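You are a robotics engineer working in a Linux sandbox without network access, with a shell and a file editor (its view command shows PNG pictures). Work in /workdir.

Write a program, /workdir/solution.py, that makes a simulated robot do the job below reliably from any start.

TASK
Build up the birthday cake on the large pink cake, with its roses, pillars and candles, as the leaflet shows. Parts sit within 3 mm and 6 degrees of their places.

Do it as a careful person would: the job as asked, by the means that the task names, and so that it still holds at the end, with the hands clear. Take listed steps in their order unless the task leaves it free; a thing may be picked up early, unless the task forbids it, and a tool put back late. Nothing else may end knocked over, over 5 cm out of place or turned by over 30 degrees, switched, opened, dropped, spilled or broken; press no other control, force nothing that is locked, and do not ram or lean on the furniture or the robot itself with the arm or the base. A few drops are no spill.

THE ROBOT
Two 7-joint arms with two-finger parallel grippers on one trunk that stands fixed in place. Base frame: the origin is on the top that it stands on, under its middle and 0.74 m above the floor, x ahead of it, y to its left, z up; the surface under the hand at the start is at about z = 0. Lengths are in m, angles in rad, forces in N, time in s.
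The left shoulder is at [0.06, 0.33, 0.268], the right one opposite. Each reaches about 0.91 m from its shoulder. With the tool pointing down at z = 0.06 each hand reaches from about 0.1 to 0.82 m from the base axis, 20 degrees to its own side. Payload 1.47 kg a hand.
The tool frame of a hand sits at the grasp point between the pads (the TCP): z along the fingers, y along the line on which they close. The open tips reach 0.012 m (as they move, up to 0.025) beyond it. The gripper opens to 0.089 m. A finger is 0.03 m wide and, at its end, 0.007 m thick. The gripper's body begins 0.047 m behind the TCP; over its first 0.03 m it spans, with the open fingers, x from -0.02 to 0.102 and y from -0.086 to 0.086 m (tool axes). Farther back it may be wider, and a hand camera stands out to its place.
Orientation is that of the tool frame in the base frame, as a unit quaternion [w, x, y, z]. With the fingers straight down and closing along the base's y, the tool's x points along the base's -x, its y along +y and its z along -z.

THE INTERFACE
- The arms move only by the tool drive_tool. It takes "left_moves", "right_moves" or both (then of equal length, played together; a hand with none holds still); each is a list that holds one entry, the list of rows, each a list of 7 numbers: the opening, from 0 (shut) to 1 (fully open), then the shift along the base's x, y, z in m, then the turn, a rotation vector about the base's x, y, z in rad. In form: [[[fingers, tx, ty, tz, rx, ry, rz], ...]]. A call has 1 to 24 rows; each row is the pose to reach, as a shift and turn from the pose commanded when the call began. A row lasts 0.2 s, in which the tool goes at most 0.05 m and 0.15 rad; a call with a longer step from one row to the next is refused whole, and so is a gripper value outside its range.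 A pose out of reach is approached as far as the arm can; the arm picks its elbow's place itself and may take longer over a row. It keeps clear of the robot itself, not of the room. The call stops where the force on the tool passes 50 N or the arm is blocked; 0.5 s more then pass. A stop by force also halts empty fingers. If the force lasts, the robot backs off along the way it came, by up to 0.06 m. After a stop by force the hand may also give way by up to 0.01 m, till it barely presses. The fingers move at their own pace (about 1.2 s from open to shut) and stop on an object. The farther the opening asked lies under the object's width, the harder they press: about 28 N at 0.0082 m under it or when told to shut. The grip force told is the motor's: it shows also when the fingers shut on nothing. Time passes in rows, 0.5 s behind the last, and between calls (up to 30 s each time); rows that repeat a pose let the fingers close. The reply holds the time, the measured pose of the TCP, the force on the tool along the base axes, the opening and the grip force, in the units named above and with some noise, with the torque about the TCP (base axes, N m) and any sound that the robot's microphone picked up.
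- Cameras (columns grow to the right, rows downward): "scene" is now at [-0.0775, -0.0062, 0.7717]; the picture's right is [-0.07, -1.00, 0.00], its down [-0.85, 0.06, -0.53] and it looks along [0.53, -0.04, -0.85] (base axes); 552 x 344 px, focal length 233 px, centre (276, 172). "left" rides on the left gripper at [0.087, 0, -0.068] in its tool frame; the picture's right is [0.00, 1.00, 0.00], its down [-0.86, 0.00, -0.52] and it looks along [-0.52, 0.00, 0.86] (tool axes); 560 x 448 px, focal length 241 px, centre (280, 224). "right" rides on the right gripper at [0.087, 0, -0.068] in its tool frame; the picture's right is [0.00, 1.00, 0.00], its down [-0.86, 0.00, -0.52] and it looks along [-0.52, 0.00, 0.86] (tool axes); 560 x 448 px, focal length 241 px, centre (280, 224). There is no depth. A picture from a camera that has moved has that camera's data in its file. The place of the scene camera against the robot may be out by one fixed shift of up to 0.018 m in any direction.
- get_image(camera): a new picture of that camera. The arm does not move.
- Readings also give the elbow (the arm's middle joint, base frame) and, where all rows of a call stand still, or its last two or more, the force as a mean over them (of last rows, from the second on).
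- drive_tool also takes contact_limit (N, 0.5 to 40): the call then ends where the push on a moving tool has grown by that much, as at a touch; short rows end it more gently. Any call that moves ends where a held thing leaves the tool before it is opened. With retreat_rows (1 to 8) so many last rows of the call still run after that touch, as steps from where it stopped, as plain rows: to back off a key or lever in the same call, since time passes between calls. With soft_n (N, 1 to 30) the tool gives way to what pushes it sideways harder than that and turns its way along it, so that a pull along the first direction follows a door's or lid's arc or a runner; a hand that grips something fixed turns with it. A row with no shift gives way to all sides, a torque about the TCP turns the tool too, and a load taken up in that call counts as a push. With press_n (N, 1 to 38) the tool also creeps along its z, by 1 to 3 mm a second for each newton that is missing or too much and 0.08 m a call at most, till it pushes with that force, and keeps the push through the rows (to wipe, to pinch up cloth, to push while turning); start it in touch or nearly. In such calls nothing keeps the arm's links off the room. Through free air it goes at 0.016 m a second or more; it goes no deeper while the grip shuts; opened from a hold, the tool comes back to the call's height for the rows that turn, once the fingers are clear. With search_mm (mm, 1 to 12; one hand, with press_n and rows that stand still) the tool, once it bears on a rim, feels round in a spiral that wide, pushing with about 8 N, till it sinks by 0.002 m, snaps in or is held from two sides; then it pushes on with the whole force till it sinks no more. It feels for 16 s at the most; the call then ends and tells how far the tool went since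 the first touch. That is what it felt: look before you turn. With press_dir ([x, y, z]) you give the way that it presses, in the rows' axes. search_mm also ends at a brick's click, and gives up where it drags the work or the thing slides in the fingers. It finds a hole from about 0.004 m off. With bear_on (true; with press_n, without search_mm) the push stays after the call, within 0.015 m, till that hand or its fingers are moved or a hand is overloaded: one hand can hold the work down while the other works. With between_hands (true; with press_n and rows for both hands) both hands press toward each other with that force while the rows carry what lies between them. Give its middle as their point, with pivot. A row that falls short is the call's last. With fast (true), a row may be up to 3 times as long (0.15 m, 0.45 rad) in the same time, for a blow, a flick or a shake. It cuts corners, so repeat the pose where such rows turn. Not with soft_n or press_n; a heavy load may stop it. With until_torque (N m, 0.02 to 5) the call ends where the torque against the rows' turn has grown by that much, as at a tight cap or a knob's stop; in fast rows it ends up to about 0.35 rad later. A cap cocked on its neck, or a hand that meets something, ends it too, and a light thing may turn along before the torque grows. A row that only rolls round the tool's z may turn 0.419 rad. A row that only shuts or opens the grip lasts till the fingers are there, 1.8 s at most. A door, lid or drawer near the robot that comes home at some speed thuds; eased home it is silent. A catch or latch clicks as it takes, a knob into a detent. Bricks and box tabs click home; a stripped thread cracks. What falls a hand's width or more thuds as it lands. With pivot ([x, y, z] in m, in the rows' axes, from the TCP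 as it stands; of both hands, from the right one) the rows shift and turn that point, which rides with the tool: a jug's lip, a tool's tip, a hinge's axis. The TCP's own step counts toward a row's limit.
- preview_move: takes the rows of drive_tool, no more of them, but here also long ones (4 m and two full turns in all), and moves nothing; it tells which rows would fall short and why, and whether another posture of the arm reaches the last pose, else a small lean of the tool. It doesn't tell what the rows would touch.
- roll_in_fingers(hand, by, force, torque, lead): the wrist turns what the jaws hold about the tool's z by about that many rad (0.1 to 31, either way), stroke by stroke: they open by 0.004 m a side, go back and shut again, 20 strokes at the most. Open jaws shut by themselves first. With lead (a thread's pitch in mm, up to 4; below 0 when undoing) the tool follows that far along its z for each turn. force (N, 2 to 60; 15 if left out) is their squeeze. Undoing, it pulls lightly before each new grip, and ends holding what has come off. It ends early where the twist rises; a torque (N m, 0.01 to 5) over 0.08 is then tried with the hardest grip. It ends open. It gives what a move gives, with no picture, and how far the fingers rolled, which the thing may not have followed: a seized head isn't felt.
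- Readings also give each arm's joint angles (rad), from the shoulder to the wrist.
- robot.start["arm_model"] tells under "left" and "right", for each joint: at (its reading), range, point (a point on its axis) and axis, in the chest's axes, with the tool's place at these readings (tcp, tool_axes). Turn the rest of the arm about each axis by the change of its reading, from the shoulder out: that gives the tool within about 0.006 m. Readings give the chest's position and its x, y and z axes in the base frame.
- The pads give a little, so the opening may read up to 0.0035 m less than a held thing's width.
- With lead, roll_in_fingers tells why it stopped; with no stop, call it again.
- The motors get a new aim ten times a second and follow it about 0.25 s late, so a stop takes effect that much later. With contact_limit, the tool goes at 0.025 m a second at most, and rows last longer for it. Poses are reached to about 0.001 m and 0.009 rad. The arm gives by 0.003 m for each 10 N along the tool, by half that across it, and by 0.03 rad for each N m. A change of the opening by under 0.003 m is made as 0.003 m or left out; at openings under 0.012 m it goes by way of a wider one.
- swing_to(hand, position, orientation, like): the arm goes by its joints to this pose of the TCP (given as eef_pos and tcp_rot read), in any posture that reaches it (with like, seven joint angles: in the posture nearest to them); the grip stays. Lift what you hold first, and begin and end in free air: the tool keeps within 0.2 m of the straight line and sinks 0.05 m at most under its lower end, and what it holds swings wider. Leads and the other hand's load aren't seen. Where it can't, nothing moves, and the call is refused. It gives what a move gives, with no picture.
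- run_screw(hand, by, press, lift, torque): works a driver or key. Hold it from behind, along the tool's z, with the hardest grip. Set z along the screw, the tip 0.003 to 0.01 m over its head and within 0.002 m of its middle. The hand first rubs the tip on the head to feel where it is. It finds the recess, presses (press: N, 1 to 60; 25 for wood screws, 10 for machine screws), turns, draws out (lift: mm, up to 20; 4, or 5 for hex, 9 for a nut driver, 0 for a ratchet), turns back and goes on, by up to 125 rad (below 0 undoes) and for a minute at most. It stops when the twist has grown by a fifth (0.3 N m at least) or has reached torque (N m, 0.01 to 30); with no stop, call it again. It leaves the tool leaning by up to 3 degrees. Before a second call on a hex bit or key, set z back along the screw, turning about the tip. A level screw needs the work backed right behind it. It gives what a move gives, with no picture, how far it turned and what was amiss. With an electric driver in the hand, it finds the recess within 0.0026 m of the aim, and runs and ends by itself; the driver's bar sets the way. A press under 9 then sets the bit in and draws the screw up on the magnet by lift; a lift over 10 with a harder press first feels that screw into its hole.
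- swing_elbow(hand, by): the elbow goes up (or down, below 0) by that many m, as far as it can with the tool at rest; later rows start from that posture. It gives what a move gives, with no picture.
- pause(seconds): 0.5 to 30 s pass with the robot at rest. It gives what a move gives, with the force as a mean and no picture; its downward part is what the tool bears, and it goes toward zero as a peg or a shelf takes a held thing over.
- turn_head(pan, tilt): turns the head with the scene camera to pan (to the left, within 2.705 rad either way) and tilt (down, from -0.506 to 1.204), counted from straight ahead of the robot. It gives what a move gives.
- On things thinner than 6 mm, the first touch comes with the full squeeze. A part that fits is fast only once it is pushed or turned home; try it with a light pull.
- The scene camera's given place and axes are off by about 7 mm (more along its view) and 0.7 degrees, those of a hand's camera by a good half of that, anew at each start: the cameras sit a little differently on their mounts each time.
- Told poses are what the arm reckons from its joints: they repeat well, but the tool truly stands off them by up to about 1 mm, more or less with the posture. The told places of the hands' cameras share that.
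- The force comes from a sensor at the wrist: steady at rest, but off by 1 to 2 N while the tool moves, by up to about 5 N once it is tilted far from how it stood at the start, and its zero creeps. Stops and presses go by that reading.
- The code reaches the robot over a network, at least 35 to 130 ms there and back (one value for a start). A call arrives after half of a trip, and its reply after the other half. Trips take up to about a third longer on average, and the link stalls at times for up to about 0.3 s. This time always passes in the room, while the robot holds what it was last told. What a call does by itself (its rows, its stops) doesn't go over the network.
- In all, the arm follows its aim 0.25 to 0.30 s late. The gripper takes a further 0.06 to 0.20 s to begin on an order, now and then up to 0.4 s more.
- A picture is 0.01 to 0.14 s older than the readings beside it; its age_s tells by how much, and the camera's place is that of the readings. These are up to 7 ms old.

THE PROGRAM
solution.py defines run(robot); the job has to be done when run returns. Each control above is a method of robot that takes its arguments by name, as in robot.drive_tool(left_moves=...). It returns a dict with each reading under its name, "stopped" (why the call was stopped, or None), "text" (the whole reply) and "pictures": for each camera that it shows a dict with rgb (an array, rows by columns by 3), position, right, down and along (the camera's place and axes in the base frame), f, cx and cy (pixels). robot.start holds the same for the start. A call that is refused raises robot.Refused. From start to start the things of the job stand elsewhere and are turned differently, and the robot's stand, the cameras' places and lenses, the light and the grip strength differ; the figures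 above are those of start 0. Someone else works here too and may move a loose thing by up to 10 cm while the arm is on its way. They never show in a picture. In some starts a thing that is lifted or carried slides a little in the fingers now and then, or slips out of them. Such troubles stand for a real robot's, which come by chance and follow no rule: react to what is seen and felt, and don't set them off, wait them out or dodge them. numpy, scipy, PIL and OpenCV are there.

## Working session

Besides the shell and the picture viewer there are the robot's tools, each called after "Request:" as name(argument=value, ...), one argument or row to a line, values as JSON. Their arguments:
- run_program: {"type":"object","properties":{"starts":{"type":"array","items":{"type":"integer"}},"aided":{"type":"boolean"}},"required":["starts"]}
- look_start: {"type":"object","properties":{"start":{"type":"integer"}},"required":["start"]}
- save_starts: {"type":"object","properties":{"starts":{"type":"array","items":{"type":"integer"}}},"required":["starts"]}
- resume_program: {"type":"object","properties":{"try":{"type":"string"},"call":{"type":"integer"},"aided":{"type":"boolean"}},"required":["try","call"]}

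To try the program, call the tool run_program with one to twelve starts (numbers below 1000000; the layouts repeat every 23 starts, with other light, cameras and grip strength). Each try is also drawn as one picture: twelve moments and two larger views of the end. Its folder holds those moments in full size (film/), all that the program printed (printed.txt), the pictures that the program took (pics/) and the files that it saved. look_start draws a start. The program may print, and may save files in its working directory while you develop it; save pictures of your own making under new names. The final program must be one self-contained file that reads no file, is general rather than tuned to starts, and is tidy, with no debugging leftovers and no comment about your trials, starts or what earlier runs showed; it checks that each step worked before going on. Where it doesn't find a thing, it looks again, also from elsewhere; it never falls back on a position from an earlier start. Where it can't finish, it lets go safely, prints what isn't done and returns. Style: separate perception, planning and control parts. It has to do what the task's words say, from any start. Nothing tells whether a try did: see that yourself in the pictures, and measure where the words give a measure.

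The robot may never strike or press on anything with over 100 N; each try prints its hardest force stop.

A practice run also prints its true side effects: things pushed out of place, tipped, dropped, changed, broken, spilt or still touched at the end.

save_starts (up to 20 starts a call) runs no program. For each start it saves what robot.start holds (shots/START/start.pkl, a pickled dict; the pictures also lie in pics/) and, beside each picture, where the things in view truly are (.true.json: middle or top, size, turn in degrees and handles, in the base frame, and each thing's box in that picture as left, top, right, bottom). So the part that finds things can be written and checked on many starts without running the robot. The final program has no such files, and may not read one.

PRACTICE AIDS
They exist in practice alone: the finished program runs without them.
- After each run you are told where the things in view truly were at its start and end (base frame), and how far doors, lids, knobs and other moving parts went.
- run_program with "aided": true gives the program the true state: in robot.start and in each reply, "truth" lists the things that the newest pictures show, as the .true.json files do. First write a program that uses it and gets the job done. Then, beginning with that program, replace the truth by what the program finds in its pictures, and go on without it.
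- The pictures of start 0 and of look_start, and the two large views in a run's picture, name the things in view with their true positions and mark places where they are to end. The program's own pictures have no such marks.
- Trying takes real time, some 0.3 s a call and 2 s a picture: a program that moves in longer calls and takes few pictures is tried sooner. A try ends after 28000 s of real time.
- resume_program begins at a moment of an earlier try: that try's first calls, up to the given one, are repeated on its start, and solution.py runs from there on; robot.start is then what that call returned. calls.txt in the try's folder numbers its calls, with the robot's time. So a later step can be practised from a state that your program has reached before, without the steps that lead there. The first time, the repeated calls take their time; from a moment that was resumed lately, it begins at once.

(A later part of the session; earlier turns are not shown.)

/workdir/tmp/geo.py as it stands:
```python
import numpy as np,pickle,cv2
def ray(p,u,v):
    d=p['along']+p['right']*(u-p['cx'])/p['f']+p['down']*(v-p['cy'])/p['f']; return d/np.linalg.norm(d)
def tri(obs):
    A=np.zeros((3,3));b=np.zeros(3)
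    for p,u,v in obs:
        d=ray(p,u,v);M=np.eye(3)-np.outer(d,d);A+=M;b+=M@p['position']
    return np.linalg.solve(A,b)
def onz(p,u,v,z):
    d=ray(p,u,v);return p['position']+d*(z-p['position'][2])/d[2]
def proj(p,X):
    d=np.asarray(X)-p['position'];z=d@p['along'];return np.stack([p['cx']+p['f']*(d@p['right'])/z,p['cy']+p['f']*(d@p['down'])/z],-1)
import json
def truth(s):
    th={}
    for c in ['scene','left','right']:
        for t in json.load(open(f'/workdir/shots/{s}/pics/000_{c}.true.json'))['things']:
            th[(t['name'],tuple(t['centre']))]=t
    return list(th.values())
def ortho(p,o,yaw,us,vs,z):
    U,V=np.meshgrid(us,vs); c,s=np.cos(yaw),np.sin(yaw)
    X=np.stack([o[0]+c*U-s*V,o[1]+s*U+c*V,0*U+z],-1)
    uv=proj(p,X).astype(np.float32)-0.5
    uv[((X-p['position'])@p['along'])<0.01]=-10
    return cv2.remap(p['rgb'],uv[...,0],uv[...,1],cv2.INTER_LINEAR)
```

```bash
cd /workdir; cat src/m_plan.py; cat src/c_world.py; cat tmp/dry.py
```

```text
# ======================================================================================
# Planning: postures, routes and viewpoints
# ======================================================================================

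JOINT_WEIGHTS = np.array([1.0, 1.0, 1.0, 1.0, 0.7, 0.7, 0.4])
ROUTE_GAP = 12 * MM


def camera_poses(mount, target, eyes, dips=(0.1, 0.4), rolls=12):
    """Tool poses (eyes, dips, rolls) that show the target from the eyes, `dip` above the picture's middle."""
    sight = axes_along(target - eyes)[:, None, None]
    spin = about(2, np.linspace(0, 2 * np.pi, rolls, endpoint=False))
    axes = sight @ spin @ about(0, -np.array(dips))[:, None]
    return frame(axes, eyes[:, None, None]) @ inverse(mount)


def strain(joints):
    """A cost for postures that lie near the wrist's limits or its singularity."""
    return (2 * np.maximum(np.abs(joints[..., [4, 6]]) - 1.9, 0).sum(-1)
            + 3 * np.maximum(0.45 - np.abs(joints[..., 5]), 0))


class Planner:
    """Finds postures and routes that keep the arms clear of the world and of each other."""

    def __init__(self, start, world):
        self.arms = {hand: Arm(start, hand) for hand in HANDS}
        self.world = world
        self.random = np.random.default_rng(0)

    def clearance(self, hand, joints, body, rival=None, ignore=()):
        """The least gap for each posture (n, 7); `body` and `rival` are the hand's and the other arm's balls."""
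        centres, radii = self.arms[hand].balls(joints, body)
        gaps = self.world.clearance(centres, radii, ignore)
        first_of_hand = len(Arm.BALL_RADII)
        own = self.apart(centres[:, first_of_hand:], radii[first_of_hand:], self.arms[hand].column)
        column = self.arms[OTHER[hand]].column
        other = self.apart(centres, radii, column if rival is None else np.vstack([column, rival]))
        return np.minimum(gaps, np.minimum(own, other))

    @staticmethod
    def apart(centres, radii, rival):
        """The least gap between each set of balls and the rival's; small balls are thinned out."""
        mine = (radii > 10 * MM) | (np.arange(len(radii)) % 3 == 0)
        rival = rival[(rival[:, 3] > 10 * MM) | (np.arange(len(rival)) % 3 == 0)]
        centres = centres[:, mine]
        squares = norm(centres)[..., None] ** 2 - 2 * centres @ rival[:, :3].T + norm(rival[:, :3]) ** 2
        return (np.sqrt(np.maximum(squares, 0)) - radii[mine, None] - rival[:, 3]).min((1, 2))

    def occupied(self, hand, joints, body):
        """The balls (x, y, z, radius) of the arm in each of the postures, as one list."""
        centres, radii = self.arms[hand].balls(np.atleast_2d(joints), body)
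        return np.c_[centres.reshape(-1, 3), np.tile(radii, len(centres))]

    def tracks(self, hand, paths):
        """For paths of poses (n, k, 4, 4): which can be followed, and with what joints (m, k, 7)."""
        joints, usable = self.arms[hand].postures(paths)
        joints, usable = np.swapaxes(joints, 1, 2), usable.all(1)
        usable &= np.abs(np.diff(joints, axis=2)).max((2, 3), initial=0) < 0.7
        return np.nonzero(usable)[0], joints[usable]

    def choose(self, hand, poses, costs, now, body, rival=None, count=4):
        """A few cheap and unlike poses that can be taken with a gap all round, as (cost, hand, pose, joints)."""
        index, joints = self.tracks(hand, poses[:, None])
        joints, found = joints[:, 0], []
        costs = costs[index] + 0.25 * norm((joints - now) * JOINT_WEIGHTS) + strain(joints)
        costs += 1.5 * self.crowding(hand, poses[index])
        order = np.argsort(costs)[:1500]
        for batch in np.split(order, range(60, len(order), 60)) if len(order) else ():
            for i in batch[self.clearance(hand, joints[batch], body, rival) >= ROUTE_GAP + 5 * MM]:
                if all(np.abs(joints[i] - option[3]).max() > 0.5 for option in found):
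                    barred = self.clearance(hand, np.linspace(now, joints[i], 8), body, rival).min() < -0.03
                    found.append((costs[i] + barred, hand, poses[index[i]], joints[i]))
            if len(found) >= count:
                break
        return sorted(found, key=lambda option: option[0])[:2 * count]

    def crowding(self, hand, tools):
        """How near the wrist comes to the other arm's shoulder, from 0 to 1."""
        wrists = tools[:, :3, 3] - 0.15 * tools[:, :3, 2]
        return ramp(norm((wrists - self.arms[OTHER[hand]].shoulder)[:, :2]), 0.5, 0.25)

    def viewpoints(self, hand, mount, points, blockers, earlier, ranges, elevations, now, body, rival):
        """Views of the points past the blockers, from another side than the earlier eyes; as `choose` gives them."""
        target = points.mean(0)
        azimuth, elevation, span = grid(np.arange(24) * np.pi / 12, elevations, ranges).T
        ways = direction(azimuth, elevation)
        eyes = target + ways * span[:, None]
        near = [solid for solid in blockers if solid.distance(target) < max(ranges)]
        hidden = np.mean([np.min([solid.hit(point, unit(eyes - point)) for solid in near], 0) < span for point in points], 0)
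        costs = 8 * hidden + 10 * (span - ranges[0]) + np.abs(elevation - elevations[0])
        for eye in earlier:
            costs += 3 * ramp(np.abs(ways @ unit(eye - target)), 0.3, 1) ** 2
        poses = camera_poses(mount, target, eyes, (0.15, 0.45))
        costs = np.broadcast_to(costs[:, None, None], poses.shape[:3])
        return self.choose(hand, poses.reshape(-1, 4, 4), costs.ravel(), now, body, rival)

    def route(self, hand, start, goal, body, rival):
        """Postures to swing through from start to goal, found on a small lazy roadmap; None if there are none."""
        arm = self.arms[hand]
        ends = self.clearance(hand, np.array([start, goal]), body, rival)
        blends = start + np.array([0, 1, 0.5, 0.25, 0.75])[:, None] * (goal - start)
        lift, fold = grid([0.12, 0.3, 0.55], [0, 1]).T
        detours = lift[:, None] * arm.signs * (np.outer(fold, np.eye(7)[3]) - np.eye(7)[1])
        vias = (blends[:, None] + detours).reshape(-1, 7)
        spread = self.random.normal(0, 1, (4, *vias.shape)) * [0.3, 0.15, 0, 0.3, 0.45, 0.4, 0.4]
        vias = np.vstack([vias, *(vias + spread)])
        vias = np.clip(vias, arm.low + arm.LIMIT_MARGIN, arm.high - arm.LIMIT_MARGIN)
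        tools = arm.forward(vias)[0]
        fit = (self.clearance(hand, vias, body, rival) > ROUTE_GAP) & (tools[:, 2, 3] < 0.62) & (tools[:, 0, 3] > 0.1)
        nodes = np.vstack([start, goal, vias[fit]])
        needs = np.r_[np.minimum(ends - 1 * MM, ROUTE_GAP), np.full(fit.sum(), ROUTE_GAP)]
        lengths = norm((nodes[:, None] - nodes) * JOINT_WEIGHTS) + 0.6
        checked = set()
        while len(checked) < 400:
            steps = shortest_path(lengths)
            if steps is None:
                break
            fresh = [edge for edge in zip(steps, steps[1:]) if edge not in checked]
            if not fresh:
                return nodes[steps[1:]]
            a, b = fresh[0]
            checked.add((a, b))
            if not self.edge_is_clear(hand, nodes[a], nodes[b], needs[a], needs[b], body, rival):
                lengths[a, b] = lengths[b, a] = np.inf
        return None

    def edge_is_clear(self, hand, a, b, need_a, need_b, body, rival):
        """Whether the straight way between two postures keeps its gap; near the ends theirs will do."""
        sweep = np.abs(b - a) @ [0.6, 0.6, 0.4, 0.5, 0.25, 0.25, 0.11]
        share = np.linspace(0, 1, 3 + int(sweep / 0.02))
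        need = np.minimum(ROUTE_GAP, np.minimum(need_a + 0.05 * sweep * share, need_b + 0.05 * sweep * (1 - share)))
        return all((self.clearance(hand, a + share[some, None] * (b - a), body, rival) >= need[some]).all()
                   for some in (np.s_[1::5], np.s_[:]))

    def is_direct(self, hand, a, b):
        """Whether the tool keeps as near the straight line between two postures as one swing has to."""
        tools = self.arms[hand].forward(np.linspace(a, b, 12))[0][:, :3, 3]
        stray = norm(tools - np.linspace(tools[0], tools[-1], 12)).max()
        return stray < 0.15 and tools[:, 2].min() > min(tools[0, 2], tools[-1, 2]) - 0.035


class Coverage:
    """Picks views, one after the other, that show a patch of the table from several sides."""

    def __init__(self, planner, mounts, points, heights, blockers=()):
        self.planner, self.points, self.blockers = planner, points, blockers
        self.seen = []
        self.options = {}
        middle = points.mean(0)
        for hand in HANDS:
            targets = points[planner.random.integers(len(points), size=110)]
            eyes = targets + planner.random.normal(0, 0.07, targets.shape)
            eyes[:, 2] = planner.random.uniform(*heights, len(eyes))
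            poses = np.concatenate([camera_poses(mounts[hand], target + (middle - target) * 0.15, eye[None], [0.3], 10)
                                    for target, eye in zip(targets, eyes)]).reshape(-1, 4, 4)
            places = poses[:, :3, 3]
            roomy = (places[:, 0] > 0.15) & (norm((places - planner.arms[OTHER[hand]].shoulder)[:, :2]) > 0.32)
            poses = poses[roomy & planner.arms[hand].postures(poses)[1].any(-1)]
            self.options[hand] = poses, *self.sight(poses @ mounts[hand])

    def sight(self, cameras):
        """How well each camera shows each point past the fingers, and along which ray."""
        rays = self.points - cameras[:, None, :3, 3]
        local, distance, rays = rays @ cameras[:, :3, :3], norm(rays), unit(rays)
        across, down = np.moveaxis(local[..., :2] / np.maximum(local[..., 2:], 1e-3), -1, 0)
        shown = (down > -0.82) & (((np.abs(across) < 1.05) & (down < 0.14)) | ((np.abs(across) < 0.28) & (down < 0.6)))
        for solid in self.blockers:
            shown &= np.array([solid.hit(camera[:3, 3], ray) for camera, ray in zip(cameras, rays)]) > distance
        return shown * np.minimum(0.38 / distance, 1) ** 2 * ramp(-rays[..., 2], 0.4, 0.7), rays

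    def note(self, camera):
        self.seen.append([x[0] for x in self.sight(camera[None])])

    def next_views(self, hand, now, body):
        """The best views for this hand, as Planner.choose gives them."""
        poses, gain, rays = self.options[hand]
        for earlier, earlier_rays in self.seen:
            alike = ramp(np.einsum('nmi,mi->nm', rays, earlier_rays), 0.85, 0.98)
            gain = gain * (1 - np.sqrt(earlier) * (0.45 + 0.5 * alike))
        far = np.maximum(norm(poses[:, :3, 3] - self.planner.arms[OTHER[hand]].shoulder), 0.1)
        near = norm(poses[:, :3, 3] - self.planner.arms[hand].shoulder)
        return self.planner.choose(hand, poses, near / far * 0.5 - 5 * np.log(gain.mean(1) + 1e-4), now, body)


def shortest_path(lengths):
    """The nodes of the shortest way from node 0 to node 1, or None."""
    cost, before = lengths[0].copy(), np.zeros(len(lengths), int)
    for _ in range(3):
        through = cost[:, None] + lengths
        better = through.min(0) < cost
        before[better], cost[better] = through.argmin(0)[better], through.min(0)[better]
    steps = [1]
    while steps[-1] != 0:
        steps.append(int(before[steps[-1]]))
    return steps[::-1] if np.isfinite(cost[1]) else None


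# ======================================================================================
# Models: the things of the job
# ======================================================================================

class Shape:
    """A body of revolution. Its frame lies in the middle of its top, with z down its axis.

    The profile lists (depth, radius, colour of the surface that follows), and the holes in
    its top are (x, y, radius), all in millimetres. A part is pinched at one of the depths in
    `grips`, and its lowest end goes into its seat by the length `entry`; `feet` may stand out below the body.
    """

    def __init__(self, name, profile, holes=(), grips=(), entry=0, feet=0):
        self.name, self.grips, self.entry, self.feet = name, np.array(grips) * MM, entry * MM, feet * MM
        self.depths, self.radii = np.array([row[:2] for row in profile], float).T * MM
        self.colours = [row[2] for row in profile]
        self.length, self.radius = self.depths[-1], self.radii.max()
        levels = np.linspace(0, self.length, 100)
        self.middle = np.average(levels, weights=self.radius_at(levels) ** 2)
        holes = np.array(holes, float).reshape(-1, 3) * MM
        self.holes, self.bores = holes * [1, 1, 0], holes[:, 2]

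    def radius_at(self, depths):
        return np.interp(depths, self.depths, self.radii, 0, 0)

    def balls(self, pose):
        """Balls (x, y, z, radius) that roughly fill the body at a pose."""
        found = []
        for start, end, radius, _ in self.sections():
            size = min(radius, 9 * MM)
            across = np.linspace(size - radius, radius - size, int(np.ceil(radius / size * 1.5 - 0.5)))
            centres = grid(across, across, np.linspace(start, end, 2 + int((end - start) / size)))
            centres = centres[norm(centres[:, :2]) < radius - size / 2]
            found.append(np.c_[transform(pose, centres), np.full(len(centres), size)])
        return np.vstack(found)

    def sections(self):
        """Cylinders (from, to, radius, colour) that cover the body."""
        found = []
        for i in np.flatnonzero(np.diff(self.depths) > 0):
            start, end, radius = self.depths[i], self.depths[i + 1], self.radii[i:i + 2].max()
            if found and abs(found[-1][2] - radius) < 1.3 * MM:
                start, radius = found[-1][0], max(radius, found.pop()[2])
            found.append((start, end, radius, self.colours[i]))
        return found


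def rose(colour):
    head = [(0, 2.5), (1, 5), (3.2, 7.7), (6.6, 11), (14, 11), (17, 8.2)]
    stem = [(17, 2.9), (34, 2.9), (37, 1.7)]
    return Shape(colour + ' rose', [(*row, colour) for row in head] + [(*row, 'white') for row in stem],
                 grips=[10, 29], entry=20)


def plain(colour, *profile):
    return [(*row, colour) for row in profile]


def ring_of_holes(count, radius, first, bore):
    return [(*(radius * direction(np.radians(first + 360 * i / count)))[:2], bore) for i in range(count)]


ROSES = {colour: rose(colour) for colour in ('red', 'yellow')}
PILLAR = Shape('pillar', plain('white', (0, 11.3), (5, 11.3), (12, 8.6), (45, 8.6), (46, 11.3), (50, 11.3),
                               (50, 4.8), (66, 4.8), (72, 1.8)), grips=[3, 22, 33, 48, 61], entry=22)
HOLDER = Shape('holder', plain('gold', (0, 8.3), (14.5, 7.7), (15, 3), (31, 3), (33, 2)), grips=[7, 26], entry=18)
CANDLE = Shape('candle', plain('blue', (0, 2.5), (4, 4.5), (55, 4.5), (57, 3.5)), grips=[14, 24], entry=12)
PLATE = Shape('plate', plain('white', (0, 3), (3, 6), (25, 6), (25, 55.5), (30, 55.5)), grips=[9, 14], entry=9, feet=9)
FOOT = Shape('foot', plain('white', (0, 5), (5, 4.6), (9, 2.5)))
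BIG_CAKE = Shape('large cake', plain('pink', (0, 97), (73, 97)) + plain('gold', (73, 115), (77, 115)),
                 ring_of_holes(6, 75, 0, 3.7) + ring_of_holes(4, 40, 45, 5.6))
SMALL_CAKE = Shape('small cake', plain('white', (0, 53), (51, 53)) + plain('gold', (51, 72), (55, 72)),
                   ring_of_holes(4, 30, 45, 3.7), entry=25)

# The grey board, seen from below. Its racks are (x of each hole, y, height above the table, bore).
MAT_HALF = np.array([0.42, 0.15, 0.005])
MAT_TOP = 2 * MAT_HALF[2]
RACKS = [(range(-375, -264, 55), 110, 32, 3.7), (range(-375, -264, 55), 50, 32, 3.7),
         (range(-365, -199, 55), -110, 34, 5.6), (range(170, 306, 45), 55, 30, 3.7),
         (range(215, 366, 50), 115, 26, 5.0)]
BOARD = Shape('board', plain('grey', (0, 1), (32, 1)), [(x, y, bore) for xs, y, _, bore in RACKS[:4] for x in xs])
STAND_PLACE, STAND_RADIUS, STAND_TOP = np.array([0.29, -0.06, 0]), 36 * MM, 38 * MM

# The leaflet: a sheet on a stand. It leans back by the first angle, or by the second if it lies on its back.
SHEET_HALF = np.array([0, 0.21, 0.1485])
SHEET_LEANS = np.radians([26.8, 50.7])

FEET = BIG_CAKE.holes[6:] + UP * PLATE.length
PLATFORMS = ('board', BIG_CAKE.name, PLATE.name, SMALL_CAKE.name)


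def upright(origin, yaw=0.0):
    """The pose of a shape that stands with its top at the origin."""
    return frame(about(2, yaw) @ about(0, np.pi), origin)


class Obstacle:
    """Anything that the arms keep clear of."""

    def __init__(self, name, solids, colour=None):
        self.name, self.colour = name, colour
        self.fill(solids)

    def solids_of(self, *colours):
        return self.solids if self.colour in colours else []

    def fill(self, solids):
        self.solids = solids
        self.centre = np.mean([solid.centre for solid in solids], 0)
        self.reach = max(norm(solid.centre - self.centre) + solid.reach for solid in solids)
        self.summit = max(99 - solid.distance(solid.centre * [1, 1, 0] + 99 * UP) for solid in solids)

    def distance(self, points):
        return np.min([solid.distance(points) for solid in self.solids], 0)


class Thing(Obstacle):
    """A thing of the job, with its shape and its pose."""

    def __init__(self, shape, pose):
        self.name, self.shape = shape.name, shape
        self.place(pose)

    def place(self, pose):
        self.pose, self.top, self.axis = pose, pose[:3, 3], pose[:3, 2]
        self.middle = self.point(self.shape.middle)
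        self.fill([Cylinder(self.point(a), self.axis, b - a, r) for a, b, r, _ in self.shape.sections()])

    def point(self, depth):
        return self.top + self.axis * depth

    def solids_of(self, *colours):
        return [solid for solid, section in zip(self.solids, self.shape.sections()) if section[3] in colours]

    def holes(self):
        return transform(self.pose, self.shape.holes)


class Seat:
    """The place of a part: its top lies `height` above the top of the host, over one of its holes or its middle."""

    def __init__(self, shape, host, hole, height):
        self.shape, self.host, self.hole, self.part = shape, host, hole, None
        self.place = frame(origin=(0 if hole is None else host.shape.holes[hole]) - UP * height * MM)

    @property
    def pose(self):
        return self.host.pose @ self.place

    def shift(self, shift):
        self.place = inverse(self.host.pose) @ shifted(self.pose, shift)

    @property
    def mouth(self):
        """Where the part's lowest end goes in."""
        return self.pose[:3, 3] - UP * (self.shape.length + self.shape.feet - self.shape.entry)


def seats_of(cake, small):
    """The seats of all parts, in the leaflet's steps."""
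    return [[Seat(ROSES[('red', 'yellow')[hole % 2]], cake, hole, 17) for hole in range(6)],
            [Seat(PILLAR, cake, hole, 50) for hole in range(6, 10)],
            [Seat(PLATE, cake, None, 80)],
            [Seat(SMALL_CAKE, cake, None, 110)],
            [Seat(HOLDER, small, hole, 15) for hole in range(4)],
            [Seat(CANDLE, small, hole, 60) for hole in range(4)]]


def board_at(pose):
    """The board with its racks and the small cake's stand."""
    table = BOARD.length
    blocks = [((0, 0, table - MAT_HALF[2]), MAT_HALF)]
    for xs, y, height, _ in RACKS:
        blocks.append((np.array([np.mean(xs), y, table / MM - height / 2]) * MM,
                       np.array([np.ptp(xs) / 2 + 18, 14.5, height / 2]) * MM))
    foot = transform(pose, STAND_PLACE[None])[0] * [1, 1, 0]
    solids = [Box(pose @ frame(origin=centre), half) for centre, half in blocks]
    return Obstacle('board', solids + [Cylinder(foot, UP, STAND_TOP, STAND_RADIUS)])


def leaflet_at(sheet):
    """The leaflet with the stand behind it; the sheet's pose lies in its middle, with x the way it faces."""
    ridge = transform(sheet, SHEET_HALF[None] * [0, 0, 1])[0]
    back = -unit(sheet[:3, 0] * [1, 1, 0])
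    heel = ridge * [1, 1, 0] + back * 0.06
    rear = frame(axes_along(ridge - heel, back), (ridge + heel) / 2)
    return Obstacle('leaflet', [Box(sheet @ frame(origin=(-3 * MM, 0, 0)), SHEET_HALF + 4 * MM),
                                Box(rear @ frame(origin=(-0.03, 0, -0.02)), (0.03, 0.17, ridge[2] / 2 - 0.02)),
                                Box(frame(axes_along(UP, back), heel - back * 0.09), (0.095, 0.21, 6 * MM))], 'white')


def level_under(points, platforms):
    """The height of the highest platform over or under each point; the table is at 0."""
    level = np.zeros(points.shape[:-1])
    for solid in platforms:
        within = solid.distance(points * [1, 1, 0] + solid.centre * UP) < 0
        level = np.maximum(level, within * (solid.centre[2] + np.ravel(solid.half)[-1]))
    return level


UNSEEN = Obstacle('not yet seen', [Box(frame(origin=(0.73, 0, 0)), (0.5, 1.2, 0.27)),
                                   Box(frame(origin=(0.25, 0, 0)), (0.12, 0.22, 0.27))])


class World:
    """What is known to stand on the table."""

    ROOM = 30 * MM

    def __init__(self):
        self.items = [Obstacle('head post', HEAD_POST), UNSEEN]

    def add(self, item):
        self.items.append(item)
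        return item

    def without(self, item):
        other = copy.copy(self)
        other.items = [kept for kept in self.items if kept is not item]
        return other

    def things(self):
        return [item for item in self.items if isinstance(item, Thing)]

    def solids(self, ignore=()):
        return [solid for item in self.items if item not in ignore for solid in item.solids]

    def platforms(self, spot, radius):
        """The level-topped solids near a spot on which a part could rest; the mat comes first."""
        large = [solid for item in self.items if item.name in PLATFORMS for solid in item.solids]
        return large[:1] + [solid for solid in large[1:] if solid.distance(spot) < radius]

    def mat(self):
        return next(item for item in self.items if item.name == 'board').solids[0]

    def room(self, points, ignore):
        """How far each point is from all that stands on the table or the mat."""
        mat = self.mat()
        return np.min([solid.distance(points) for solid in self.solids(ignore) if solid is not mat], 0)

    def clearance(self, centres, radii, ignore=()):
        """The least gap, up to ROOM, between each set of balls (n, m, 3) and the world."""
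        points, radii = centres.reshape(-1, 3), np.broadcast_to(radii, centres.shape[:2]).ravel()
        gaps = np.minimum(points[:, 2] - np.minimum(radii, 0.06), self.ROOM)
        bottoms = points[:, 2] - radii - self.ROOM
        for item in self.items:
            if item in ignore:
                continue
            low = np.flatnonzero(bottoms < item.summit)
            near = low[norm(points[low] - item.centre) < item.reach + self.ROOM + radii[low]]
            if len(near):
                gaps[near] = np.minimum(gaps[near], item.distance(points[near]) - radii[near])
        return gaps.reshape(centres.shape[:2]).min(1)


# dry run of the planning: kinematic robot, perception replaced by the world's own belief
exec(open('/workdir/tmp/load.py').read())
import traceback
SH={s.name:s for s in (PLATE,*ROSES.values(),CANDLE,PILLAR,HOLDER,BIG_CAKE,SMALL_CAKE)}
class Refused(Exception): pass
class Fake:
    Refused=Refused
    def __init__(s,st):
        s.start=st; s.o=dict(st); s.arms={h:Arm(st,h) for h in HANDS}; s.n=0
    def set(s,h,q,T=None):
        if T is None: T=s.arms[h].forward(np.array([q]))[0][0]
        s.o=dict(s.o); s.o[h+'_joint angles']=list(q); s.o[h+'_eef_pos']=T[:3,3].tolist(); s.o[h+'_tcp_rot']=np.roll(Rotation.from_matrix(T[:3,:3]).as_quat(),1).tolist(); s.o['stopped']=None; s.n+=1
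    def swing_to(s,hand,position,orientation,like):
        s.o['clock']+=1.05+1.05*np.abs(np.array(like)-s.o[hand+'_joint angles']).max(); s.set(hand,like,frame(Rotation.from_quat(np.roll(orientation,-1)).as_matrix(),position)); return s.o
    def drive_tool(s,**k):
        for h in HANDS:
            if h+'_moves' not in k: continue
            rows=np.array(k[h+'_moves'][0]); r=rows[-1]; now=s.b.arms.pose(h); T=frame(rotation(r[4:])@now[:3,:3],now[:3,3]+r[1:4])
            st=np.diff(np.vstack([0*r,rows]),axis=0); assert norm(st[:,1:4]).max()<=.05 and norm(st[:,4:]).max()<=.15 and len(rows)<=24,'rows'
            q,ok=s.arms[h].postures(T); i=norm(q-s.o[h+'_joint angles']).argmin()
            if not ok[i]: s.notes+=[] if 'ik?' in s.notes else ['ik?']
            s.set(h,q[i],T); s.o[h+'_opening']=r[0]*WIDEST if r[0]>0 else 0.02
        s.o['clock']+=1+.2*len(rows); return s.o
    def pause(s,seconds): s.o['clock']+=1.1; return s.o
class FV:
    def __init__(s,pose,hand): s.pose=pose; s.eye=pose[:3,3]; s.hand=hand
    def past(s,*a): return s
def picture(arms,hand): arms.robot.o['clock']+=1; return FV(arms.pose(hand)@MOUNT,hand)
Arms.picture=picture
Scout.check=lambda s,t,v:None
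Scout.register=lambda s,v,*a,**k:v
Scout.locate=Scout.find_spike=lambda *a:None
Bearer.weight=lambda s:0. if not s.holds else 3.
Arms.rest=lambda s:None
Fitter.refine=lambda s,pose,*a,**k:(pose,1,.5)
def height_over_seat(v,seat): return 0,.5
def fit_held(sh,v,p,*a): return p,.5
def turn_to_feet(v,p): return p,.5
_ins=Scout.inspect
def inspect(s,t): G['t']=t; return _ins(s,t)
Scout.inspect=inspect; G={}
def find_parts(*a): return [(.5,G['t'])]
def desc(m): return f'{m.hand[0]} {"E" if abs(m.hold[1,2])>.7 else "b"}{np.degrees(np.arctan2(m.hold[0,2],m.hold[2,2])):.0f} t{np.degrees(angle_between(m.tool[:3,2],-UP)):.0f} c{m.cost:.1f}'
_ld=Builder.lay_down
def lay_down(b,seats):
    t=b.held[1]; _ld(b,seats); t.place(frame(axes_along(t.axis*[1,1,0],UP),t.top*[1,1,0]+UP*(level_under(t.top,b.world.platforms(t.top,0)[:1])+t.shape.radius))); b.arms.robot.notes.append('LAY')
Builder.lay_down=lay_down
_dr=Builder.drag
def drag(b,t): b.arms.robot.notes.append('DRAG'); _dr(b,t)
Builder.drag=drag
_pc=plan_cradle
def plan_cradle(*a):
    r=_pc(*a); G['b'].arms.robot.notes.append(str(r and [(round(m.cost,1),m.opening) for m in r.moves]).replace('np.float64','')); return r
_rt=Planner.route
def route(s,hand,a,b,body,rival):
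    r=_rt(s,hand,a,b,body,rival)
    if r is None: G['b'].arms.robot.notes.append(f'noroute[{hand[0]} {np.round(a,1)}>{np.round(b,1)} ends{np.round(s.clearance(hand,np.array([a,b]),body,rival),3)}]')
    return r
if 'v' in sys.argv or 1: Planner.route=route
def setup(s):
    d=laid(s); r=Fake(d['start']); b=r.b=Builder(r); w=b.world; w.items[:]=[d['world'].items[1],d['world'].items[0]]+d['world'].items[2:]; w.floor=0
    for n,p in pickle.load(open(f'tmp/parts{s}.pkl','rb'))[2:21]: w.add(Thing(SH[n],p))
    sc=b.scout; sc.mat=d['mat']; sc.board=d['board']; sc.cake,sc.small=w.things()[:2]; sc.seats=seats_of(sc.cake,sc.small); r.notes=[]; G['b']=b; return b
def dry(s):
    b=setup(s); r=b.arms.robot; t0=time.time(); out=[]; sh=np.mean([a.shoulder for a in b.planner.arms.values()],0)
    for step in b.scout.seats:
        while free:=[x for x in step if not x.part]:
            r.notes=[]
            try:
                for _ in range(5):
                    if not any(x.part for x in free): b.advance(free)
                if not any(x.part for x in free): raise Setback('loop')
            except Setback as e:
                r.notes.append(f'FAIL {e} @'+'>'.join(f.name for f in traceback.extract_tb(e.__traceback__)[2:]))
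                if 'dbg' in sys.argv: return b,free
                if b.held: t=b.held[1]; h=b.held[0]; b.forget_hold(); b.world.add(t); r.o[h+'_opening']=.03
                else: t=b.scout.loose(free[0].shape)[-1]
                seat=min((x for x in free if x.shape is t.shape),key=lambda x:norm(x.mouth-t.top)); t.place(seat.pose); seat.part=t
            seat=[x for x in free if x.part][0]
            if r.notes: out.append(f'{seat.shape.name[:3]}{seat.hole}:'+','.join(r.notes))
    print(s,f'cpu {time.time()-t0:.0f}s t={r.o["clock"]:.0f} n={r.n}',' | '.join(out),flush=True)
if __name__=='__main__' and sys.argv[0].endswith('dry.py'):
    for s in map(int,sys.argv[1:]): dry(s)
```

```bash
cd /workdir; cat src/n_grasp.py; cat tmp/load.py; cat tmp/t34.py
```

```text
# ======================================================================================
# Planning: taking parts and putting them down
# ======================================================================================

LEAST_GAP = 1.3 * MM
STAND_OFF, LIFT, HOVER = 55 * MM, 45 * MM, 20 * MM
Move = collections.namedtuple('Move', 'cost hand hold opening tool joints')
Move.__doc__ = """A hand's pose at a part, the part's pose in the hand, and the postures from there back to free air."""


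def spins(count):
    return frame(about(2, np.linspace(0, 2 * np.pi, count, endpoint=False)))


def backed(tools, distances):
    """The tool poses (n, 4, 4), drawn back along the fingers by each of the distances."""
    return tools[:, None] @ frame(origin=-np.outer(distances, UP))


def drawn_back(tool, distance):
    return shifted(tool, -distance * tool[:3, 2])


def raised(poses, heights):
    return shifted(poses[:, None], np.outer(heights, UP))


@functools.cache
def holds_of(shape):
    """Ways to pinch a shape: its poses in the tool frame, the widths between the pads, and their costs."""
    pitch, depth, across, inset = grid(np.radians(np.arange(-170, 181, 10)), shape.grips,
                                       np.array([-9, 0, 9]) * MM, [min(4.5 * MM, shape.radius - 2 * MM), 8 * MM, 13 * MM]).T
    widths = np.round(2 * shape.radius_at(depth), 4)
    tips, axes = finger_reach(widths), about(1, pitch)
    holds = frame(axes, np.c_[across, 0 * across, tips - inset] - axes[..., 2] * depth[:, None])
    levels = np.linspace(0, shape.length, 73)
    line = transform(holds, np.outer(levels, UP))
    within = np.minimum(PAD_HALF_WIDTH - np.abs(line[..., 0]), tips[:, None] - line[..., 2])
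    excess = 2 * shape.radius_at(levels) - widths[:, None]
    bearing = np.where(np.abs(excess) < 1.2 * MM, np.clip(within, 0, 7 * MM), 0)
    costs = 0.6 * ramp(bearing.max(1), 7 * MM, 4 * MM) + 0.4 * ramp(bearing.sum(1) * levels[1], 6e-5, 1e-5)
    costs += 0.6 * ramp(widths, 0.6 * shape.radius_at(shape.grips[0]) * 2, 0)
    usable = ~((within > -3 * MM) & (excess > 1.5 * MM)).any(1) & (line[..., 2].min(1) > -28 * MM)
    return holds[usable], widths[usable], costs[usable]


def endwise_holds(shape):
    """The same for holds with one pad on either end, which serve to fetch a part out of a corner."""
    across, inset = grid(np.array([-10, -5, 0, 5, 10]) * MM, np.array([5, 8]) * MM).T
    origins = np.c_[across, np.full(len(inset), shape.length / 2), finger_reach(shape.length) - inset]
    return frame(about(0, np.pi / 2), origins), np.full(len(inset), shape.length), 1.5 + ramp(np.abs(across), 0, 15 * MM)


def pinched(hold, shape):
    """The hold that results when the pads shut on a part: it comes to lie midway between them."""
    endwise = abs(hold[1, 2]) > 0.7
    axis = unit(hold[:3, 2] * ([0, 1, 0] if endwise else [1, 0, 1]))
    depth = shape.length / 2 if endwise else np.clip((UP * finger_reach(0.02) - hold[:3, 3]) @ hold[:3, 2], 0, shape.length)
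    axes = axes_along(axis, UP if endwise else np.cross([0, 1, 0], axis))
    return frame(axes, (hold[:3, 3] + hold[:3, 2] * depth) * [1, 0, 1] - axis * depth)


def release_opening(shape, holds):
    """How far the fingers open to leave a part in each of the holds."""
    endwise = np.abs(holds[..., 1, 2]) > 0.7
    return np.where(endwise, shape.length, 2 * shape.radius_at(shape.grips).max()) + 9 * MM


def probes(seat, tool, count, span):
    """Motions by which to try a seat: none at first, then small ones round the aim. The plate is turned as well."""
    along = azimuth_of(tool[:3, 1]) + np.pi / 2
    motions = frame(origin=span * direction(along + np.radians([0, 180, 60, 240, 120, 300])))
    if seat.shape is PLATE:
        turns = seat.pose @ frame(about(2, np.array([1.3, -1.3]) * span / norm(FEET[0, :2]))) @ inverse(seat.pose)
        motions = np.concatenate([turns, motions])
    return [frame(), *motions[:count]]


class Handling:
    """Chooses how to take a part so that it can also be put where it has to go.

    `whim` blurs the costs, so that a way that has failed is not chosen over and over.
    """

    def __init__(self, planner):
        self.planner, self.world, self.whim = planner, planner.world, 0.0

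    def rate(self, hand, paths, openings, ignore):
        """Which paths (n, k, 4, 4) the hand can follow: indices, joints (m, k, 7), and costs for want of room.

        A path's first pose is its tightest.
        """
        index, gaps = np.arange(len(paths)), np.full(len(paths), World.ROOM)
        for step in range(paths.shape[1]):
            for opening in np.unique(openings[index]):
                rows, body = index[openings[index] == opening], hand_balls(opening)
                room = self.world.clearance(transform(paths[rows, step], body[:, :3]), body[:, 3], ignore)
                gaps[rows] = np.minimum(gaps[rows], room)
            index = index[gaps[index] >= LEAST_GAP]
        kept, joints = self.planner.tracks(hand, paths[index])
        index = index[kept]
        for end in (0, -1):
            if len(index):
                room = self.planner.clearance(hand, joints[:, end], hand_balls(WIDEST)[-40:], None, ignore)
                index, joints = index[room > 4 * MM], joints[room > 4 * MM]
        tightness = 2 * ramp(gaps[index], 4 * MM, LEAST_GAP) + 0.8 * ramp(gaps[index], 10 * MM, 3 * MM)
        return index, joints, tightness + strain(joints).max(1, initial=0)

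    def cheapest(self, hand, holds, kinds, paths, openings, costs, count, ignore=()):
        """Up to `count` moves of different kinds, cheapest first; each path comes with its hold, kind, opening and cost."""
        tools = paths[:, 0]
        costs = costs + 0.5 * (1 + tools[:, 2, 2]) + 1.5 * self.planner.crowding(hand, tools)
        costs += self.planner.random.normal(0, self.whim, len(costs))
        lowest = transform(tools, hand_balls(openings.min())[::12, :3])[..., 2].min(1)
        order = np.flatnonzero((tools[:, 2, 2] < 0.1) & (lowest > 0))
        order, best = order[np.argsort(costs[order])], {}
        for batch in np.split(order, range(300, len(order), 300)) if len(order) else ():
            if len(best) >= count and costs[batch[0]] + 0.5 > sorted(move.cost for move in best.values())[count - 1]:
                break
            batch = batch[self.planner.arms[hand].postures(tools[batch])[1].any(-1)]
            for i, joints, extra in zip(*self.rate(hand, paths[batch], openings[batch], ignore)):
                i = batch[i]
                if kinds[i] not in best or costs[i] + extra < best[kinds[i]].cost:
                    best[kinds[i]] = Move(costs[i] + extra, hand, holds[i], openings[i], tools[i], joints)
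        return sorted(best.values(), key=lambda move: move.cost)[:count]

    def picks(self, hand, thing, holds, widths, costs, count):
        """The cheapest moves that take the thing in one of the holds."""
        number, spin, slack = grid(range(len(holds)), range(24), [0, 1]).T
        tools = thing.pose @ spins(24)[spin] @ inverse(holds)[number]
        paths = np.concatenate([backed(tools, [0, 12 * MM, 28 * MM]), raised(tools, [LIFT]), backed(tools, [STAND_OFF])], 1)
        openings = np.minimum(widths[number] + np.array([6.5, 15])[slack] * MM, WIDEST)
        return self.cheapest(hand, holds[number], number, paths, openings, costs[number] + 0.4 * (1 - slack), count)

    def eased(self, hand, tool, pick):
        """The pose for a pick after a last look: the given one, or one as near to it as there is room for."""
        turned = frame(pick.tool[:3, :3], tool[:3, 3] + (tool - pick.tool)[:3, 2] * finger_reach(pick.opening))
        tools = np.vstack([[tool, turned], raised(turned[None], [0.7 * MM, 1.5 * MM])[0], [pick.tool]])
        index = self.rate(hand, backed(tools, [0, 12 * MM]), np.full(len(tools), pick.opening), ())[0]
        return tools[index.min()] if len(index) else turned

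    def puts(self, hand, thing, holds, hold_costs, goals, costs, rise, count=1):
        """The cheapest moves that bring the thing down to different goals in one of the holds."""
        number, goal = grid(range(len(holds)), range(len(goals))).T
        paths = raised(goals[goal] @ inverse(holds)[number], [0, rise / 3, rise])
        openings = release_opening(thing.shape, holds)[number]
        return self.cheapest(hand, holds[number], goal, paths, openings, hold_costs[number] + costs[goal], count, [thing])

    def insertion(self, hand, thing, holds, hold_costs, seats, now=None):
        """A move into one of the seats, or None: all the way if there is room for the fingers, else far enough to stand.

        Seats far from the robot are favoured, as the near ones would bar the way to them. If the
        thing's pose is given as `now`, it is turned about its axis as little as may be.
        """
        entry, poses = thing.shape.entry, np.array([seat.pose for seat in seats])
        if now is not None and thing.shape is not PLATE:
            poses = frame(axes_along(-UP, now[:3, 0]), poses[:, :3, 3])
        goals = (poses[:, None] @ spins(4 if thing.shape is PLATE else 24)).reshape(-1, 4, 4)
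        costs = 20 * thing.shape.length * ramp(goals[:, 0, 3] - poses[:, 0, 3].max(), 0, -0.06)
        if now is not None:
            costs += 1.5 * np.sqrt(angle_between(goals[:, :3, 0], now[:3, 0] * [1, 1, 0]))
        shorts = np.array([0, entry - 11 * MM] if entry > 15 * MM else [0])
        costs = np.add.outer(costs, 0.9 * (shorts > 0)).ravel()
        goals = raised(goals, shorts).reshape(-1, 4, 4)
        return next(iter(self.puts(hand, thing, holds, hold_costs, goals, costs, entry + LIFT)), None)

    def tamping(self, thing, seat):
        """A move that sets the shut fingers of either hand on top of a part in its seat, or None."""
        holds = frame(about(1, np.radians([0, 20, -20])), UP * finger_reach(0))
        number, spin = grid(range(len(holds)), range(24)).T
        paths = raised((seat.pose @ spins(24))[spin] @ inverse(holds)[number], [0, LIFT / 3, LIFT])
        moves = [move for hand in HANDS
                 for move in self.cheapest(hand, holds[number], number, paths, np.zeros(len(paths)), 2.0 * (number > 0), 1, [thing])]
        return min(moves, key=lambda move: move.cost, default=None)

    def layings(self, hand, thing, holds, hold_costs, spots, count):
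        """Moves that leave the thing at one of the spots: lying if the hold allows that, the plate on its feet."""
        shape = thing.shape
        slopes = [-np.pi / 2] if shape is PLATE else [0, 0.45, -0.45, -0.9, -1.4]
        spot, heading, slope, roll = grid(range(len(spots)), np.arange(8) * np.pi / 4, slopes, np.arange(4) * np.pi / 2).T
        places = spots[spot.astype(int)]
        axes = direction(azimuth_of(places - self.planner.arms[hand].shoulder) + heading, slope)
        lowest = (np.outer(np.sin(slope), shape.depths) - np.outer(np.cos(slope), shape.radii)).min(1) - shape.feet
        tops = places - axes * [1, 1, 0] * shape.length / 2 + np.outer(1.5 * MM - lowest, UP)
        goals = frame(axes_along(axes, direction(heading, 1.5)) @ about(2, roll), tops)
        return self.puts(hand, thing, holds, hold_costs, goals, 2 * np.abs(slope) + 0.03 * spot, LIFT, count)

    def free_spots(self, hand, board, thing, count=8):
        """Roomy places on the mat or just beside it that suit the hand, best first."""
        spots = transform(board, grid(np.arange(-0.38, 0.39, 0.02), np.arange(-0.22, 0.11, 0.02), [0]))
        level = np.stack([level_under(spots + 0.04 * way, [self.world.mat()]) for way in circle(8)])
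        spots = (spots * [1, 1, 0] + level[0, :, None] * UP)[np.ptp(level, axis=0) == 0]
        room = self.world.room(spots + 0.02 * UP, [thing])
        span = norm((spots - self.planner.arms[hand].shoulder)[:, :2])
        room -= max(thing.shape.radius - 0.015, 0)
        costs = ramp(room, 0.09, 0.04) + 3 * np.abs(span - 0.48) + 10 * (room < 0.045)
        costs += 3 * ramp(norm((spots - transform(board, STAND_PLACE[None]))[:, :2]), 0.2, 0.14)
        chosen = []
        while len(chosen) < count:
            chosen.append(spots[costs.argmin()])
            costs = costs + 2 * ramp(norm(spots - chosen[-1]), 0.06, 0)
        return np.array(chosen)

    def ways_out(self, thing):
        """Level shifts that take a part from its corner into the open without running into anything, and their costs."""
        headings, lengths = circle(24), np.arange(13) * 12 * MM
        shifts = (headings[:, None] * lengths[:, None]).reshape(-1, 3)
        balls = thing.shape.balls(thing.pose)
        gaps = self.world.clearance(balls[:, :3] + shifts[:, None], balls[:, 3], [thing]).reshape(len(headings), -1)
        levels = level_under(thing.middle + shifts, [self.world.mat()]).reshape(gaps.shape)
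        passable = (gaps > np.minimum(gaps[:, :1], 0) - 3 * MM) & (levels == levels[:, :1])
        passable = np.logical_and.accumulate(passable, 1).ravel() & (norm(shifts) > 20 * MM)
        line = thing.top + np.outer(np.linspace(0, thing.shape.length, 5), thing.axis)
        room = self.world.room(line + shifts[:, None], [thing]).min(1) - thing.shape.radius
        return shifts[passable], (4 * ramp(room, 30 * MM, 0) + 12 * norm(shifts))[passable]

    def dragging(self, thing):
        """A move that sets the finger tips on top of a part, and the shift by which to drag it; or None."""
        shifts, costs = self.ways_out(thing)
        depth = min(thing.shape.grips, key=lambda grip: abs(grip - thing.shape.middle))
        radius = thing.shape.radius_at(depth)
        way, gap, flip, lean = grid(range(len(shifts)), [1, 0], [0, np.pi], [0, 0.3, -0.3]).T
        way, openings = way.astype(int), np.round(gap * radius, 3) * (radius > 6 * MM)
        touch = thing.point(depth) + np.outer(np.sqrt(radius ** 2 - openings ** 2 / 4), UP)
        tips = np.c_[PAD_HALF_WIDTH * np.sign(lean), 0 * lean, -finger_reach(openings)]
        tools = upright(touch, azimuth_of(thing.axis) + flip) @ frame(about(1, lean)) @ frame(origin=tips)
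        paths = np.concatenate([shifted(tools[:, None], shifts[way, None] * np.linspace(0, 1, 4)[:, None]),
                                raised(shifted(tools, shifts[way]), [LIFT]), raised(tools, [LIFT])], 1)
        costs = costs[way] + (1 - gap) + 3 * np.abs(lean)
        moves = [move for hand in HANDS if len(way) for move in self.cheapest(hand, shifts[way], way, paths, openings, costs, 1, [thing])]
        return min(((move._replace(hold=None), move.hold) for move in moves), key=lambda plan: plan[0].cost, default=None)

    def paired(self, thing, onward, inserting):
        """The cheapest pick, by either hand, and the put that `onward(hand, holds, costs)` finds for it; or None."""
        holds, widths, costs = holds_of(thing.shape)
        if not inserting:
            holds, widths, costs = map(np.concatenate, zip(holds_of(thing.shape), endwise_holds(thing.shape)))
        pitches = angle_between(holds[:, :3, 2], UP)
        apt = pitches < (1.65 if inserting else np.inf)
        costs = costs + 0.5 * (pitches if inserting else np.abs(pitches - np.pi / 2))
        for count in (25, len(holds)):
            pairs = []
            for hand in HANDS:
                picks = self.picks(hand, thing, holds[apt], widths[apt], costs[apt], count)
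                put = picks and onward(hand, np.array([pick.hold for pick in picks]), np.array([pick.cost for pick in picks]))
                pairs += [(pick, put) for pick in picks if put and (pick.hold == put.hold).all()]
            if pairs:
                return min(pairs, key=lambda pair: pair[1].cost)
        return None


import glob,pickle,time,sys,json
exec(''.join(open(f).read() for f in sorted(glob.glob('/workdir/src/[a-x]_*.py'))))
np.set_printoptions(precision=4,suppress=True,linewidth=170)
sys.path.insert(0,'/workdir/tmp')
from tile import tile
from geo import truth
def start(s): return pickle.load(open(f'/workdir/shots/{s}/start.pkl','rb'))
def data(path):
    d=pickle.load(open(path,'rb')); V=[]
    for x in d['views']:
        v=View.__new__(View); v.__dict__.update(x); V.append(v); v.tints=tints_of(v.rgb)
        v.robot=[Box(p,h) if n=='Box' else Ball(p[:3,3],h) for n,p,h in v.robot] if isinstance(v.robot,list) else []
    d['views']=V; return d
def bgr(v): return np.ascontiguousarray(v.rgb[:,:,::-1])
SURV={int(p.split('start')[1].split('/')[0]):p for p in glob.glob('/workdir/runs/011_start*/data.pkl')}
def alltruth(d,s=None):
    T={}
    for v in d['views']:
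        for t in v.truth or []: T[(t['name'],tuple(t['centre']))]=t
    return list(T.values())
def readtool(v):
    i=0 if v.hand=='left' else 1; n=len(v.robot)//2
    return v.robot[i*n+17].pose@inverse(hand_boxes(0.0888)[0][0].pose)
def calibrated(s):
    import os
    d=data(SURV[s]); V=[v for v in d['views'] if v.hand]; f=f'/workdir/tmp/cal{s}.pkl'
    for v in V: v.tool=frame(v.tool[:3,:3],readtool(v)[:3,3])
    if not os.path.exists(f):
        S=[v.past() for v in V]
        pose,m,ok=calibrate(S,find_pink_disc(S,d['mat']))
        for v in V: v.pose=v.tool@m[v.hand]
        if not first_hole_is_red([v.past() for v in V],pose): pose=pose@frame(about(2,np.pi))
        pickle.dump((pose,m),open(f,'wb'))
    d['cake'],d['mounts']=pickle.load(open(f,'rb'))
    for v in V: v.pose=v.tool@d['mounts'][v.hand]
    d['hand']=V; d['scenes']=[View(d['start']['pictures']['scene']),d['views'][-1]]; d['truth']=alltruth(d)
    return d

def laid(s):
    d=calibrated(s); board,lf,casts=pickle.load(open(f'/workdir/tmp/lay{s}.pkl','rb'))
    for v in d['hand']: v.tints=v.tints-casts[v.hand].astype(np.float32)
    w=World(); w.items.pop(); w.add(board_at(board)); w.add(leaflet_at(lf)); w.add(Thing(BIG_CAKE,d['cake']))
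    c=transform(board,STAND_PLACE[None])[0]*[1,1,0]+UP*0.093
    sp,fit=match_holes([v.past() for v in d['hand']],SMALL_CAKE,upright(c),0.02,np.radians(np.arange(0,90,1.0)))
    w.add(Thing(SMALL_CAKE,sp)); d.update(world=w,board=board,leaflet=lf,small=sp,smallfit=fit); return d
KEY={'red rose':'red sugar','yellow rose':'yellow sugar','pillar':'pillar','holder':'holder','candle':'twist','plate':'separator'}
def centre(t): return t.point((0.039 if t.shape is PLATE else t.shape.length)/2)
def match(t,T):
    c=centre(t); T=[x for x in T if KEY[t.name] in x['name']]
    if not T: return None,np.ones(3),0
    x=min(T,key=lambda x:norm(c-x['centre'])); return x,c-x['centre'],np.degrees(angle_between(t.axis,-UP))-x['tilt']
def draw(im,v,t,col=(255,0,255),k=1,o=(0,0)):
    ol=outline_of(t.shape); tw=v.eye-t.top; i=int(round(angle_between(tw,t.axis)/ol.STEP))
    for p in v.project(t.top+ol.points[i,:48]@axes_along(t.axis,tw).T): cv2.circle(im,tuple(np.round(((p-o+.5)*k-.5)*16).astype(int)),12,col,-1,cv2.LINE_AA,4)
def crop(v,t,half=None,out=150,extra=()):
    p=v.project(t.point(t.shape.length/2)); half=half or int(max(t.shape.length*.75,t.shape.radius*1.3)*v.focal/norm(v.eye-t.top)); o=np.round(p).astype(int)-half; k=out/(2*half)
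    M=np.array([[k,0,-o[0]*k+(k-1)/2],[0,k,-o[1]*k+(k-1)/2]],float); im=cv2.warpAffine(bgr(v),M,(out,out),flags=cv2.INTER_CUBIC)
    draw(im,v,t,k=k,o=o)
    for e in extra: draw(im,v,e,(0,255,0),k,o)
    return im
_dev=open('/workdir/tmp/dev.py').read()
SHAPES={s.name:s for s in (PLATE,*ROSES.values(),CANDLE,PILLAR,HOLDER,BIG_CAKE,SMALL_CAKE,FOOT,BOARD)}
class Upk(pickle.Unpickler):
    def persistent_load(s,p): return SHAPES[p[1]] if p[0]=='shape' else globals()[p[1]] if p[0]=='class' else None
def upk(p): return Upk(open(p,'rb')).load()
def vw(run,n,pose=None):
    v=upk(f'/workdir/runs/{run}/view{n}.pkl'); v.tints=tints_of(v.rgb)-(v.cast if v.cast is not None else 0)
    if pose is not None: v.pose=pose
    return v
def views_of(run): return sorted(int(p.split('view')[1][:-4]) for p in glob.glob(f'/workdir/runs/{run}/view*.pkl'))
def state(run,n):
    d=upk(f'/workdir/runs/{run}/state{n}.pkl'); w=World(); w.items[:]=d['items']
    P=Planner(d['start'],w); return d,w,P,Handling(P)
def desc(m): return None if m is None else f'{m.hand[0]} {"E" if abs(m.hold[1,2])>.7 else "b"}{np.degrees(np.arctan2(m.hold[0,2],m.hold[2,2])):.0f} t{np.degrees(angle_between(m.tool[:3,2],-UP)):.0f} w{m.opening*1000:.0f} c{m.cost:.1f}'
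exec(open('/workdir/tmp/load.py').read())
def show(tag,w,P,H,small,seat):
    t=time.time(); p=plan_cradle(H,small,seat); ig=''
    if p is None: p=plan_cradle(H,small,seat,[x for x in w.things() if x.shape in (HOLDER,CANDLE)]); ig='IGNORING'
    print(tag,ig,f'{time.time()-t:.1f}s',None if p is None else (round(p.cost,1),[f'{m.hand[0]} az{np.degrees(azimuth_of((m.tool-p.way[0])[:3,3])):.0f} lean{np.degrees(angle_between(m.tool[:3,2],-UP)):.0f} {"in" if m.tool[2,0]>0 else "out"} w{m.opening*1000:.0f} c{m.cost:.1f} room{P.clearance(m.hand,m.joints,hand_balls(WIDEST)[-1:],None,[small]).min()*1000:.0f}' for m in p.moves],'turn',round(np.degrees(wrap(azimuth_of(p.way[-1,:3,0])-azimuth_of(p.way[0,:3,0]))))))
    for m in p.moves if p else (): 
        b=hand_balls(m.opening); c=transform(small.pose@inverse(m.hold),b[:,:3]); g=[(s.distance(c)-b[:,3]).min()*1000 for s in small.solids]
        if g[0]<5: print('   cake gap',np.round(g,1))
for run,n in (('014_start3',457),('014_start4',1012),('014_start6',562)):
    n=max(int(p.split('state')[1][:-4]) for p in glob.glob(f'/workdir/runs/{run}/state*.pkl'))
    d,w,P,H=state(run,n); show(f'{run} {n}',w,P,H,d['scout']['small'],d['scout']['seats'][3][0])
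for run in ('014_start0','014_start1','014_start19','014_start5','014_start7'):
    n=min(int(p.split('state')[1][:-4]) for p in glob.glob(f'/workdir/runs/{run}/state*.pkl'))
    d,w,P,H=state(run,n); w.items[:]=[i for i in w.items if not isinstance(i,Thing) or i.shape in (HOLDER,CANDLE,BIG_CAKE,SMALL_CAKE)]
    for step in d['scout']['seats'][:3]:
        for s in step: w.add(Thing(s.shape,s.pose))
    show(run,w,P,H,d['scout']['small'],d['scout']['seats'][3][0])
```

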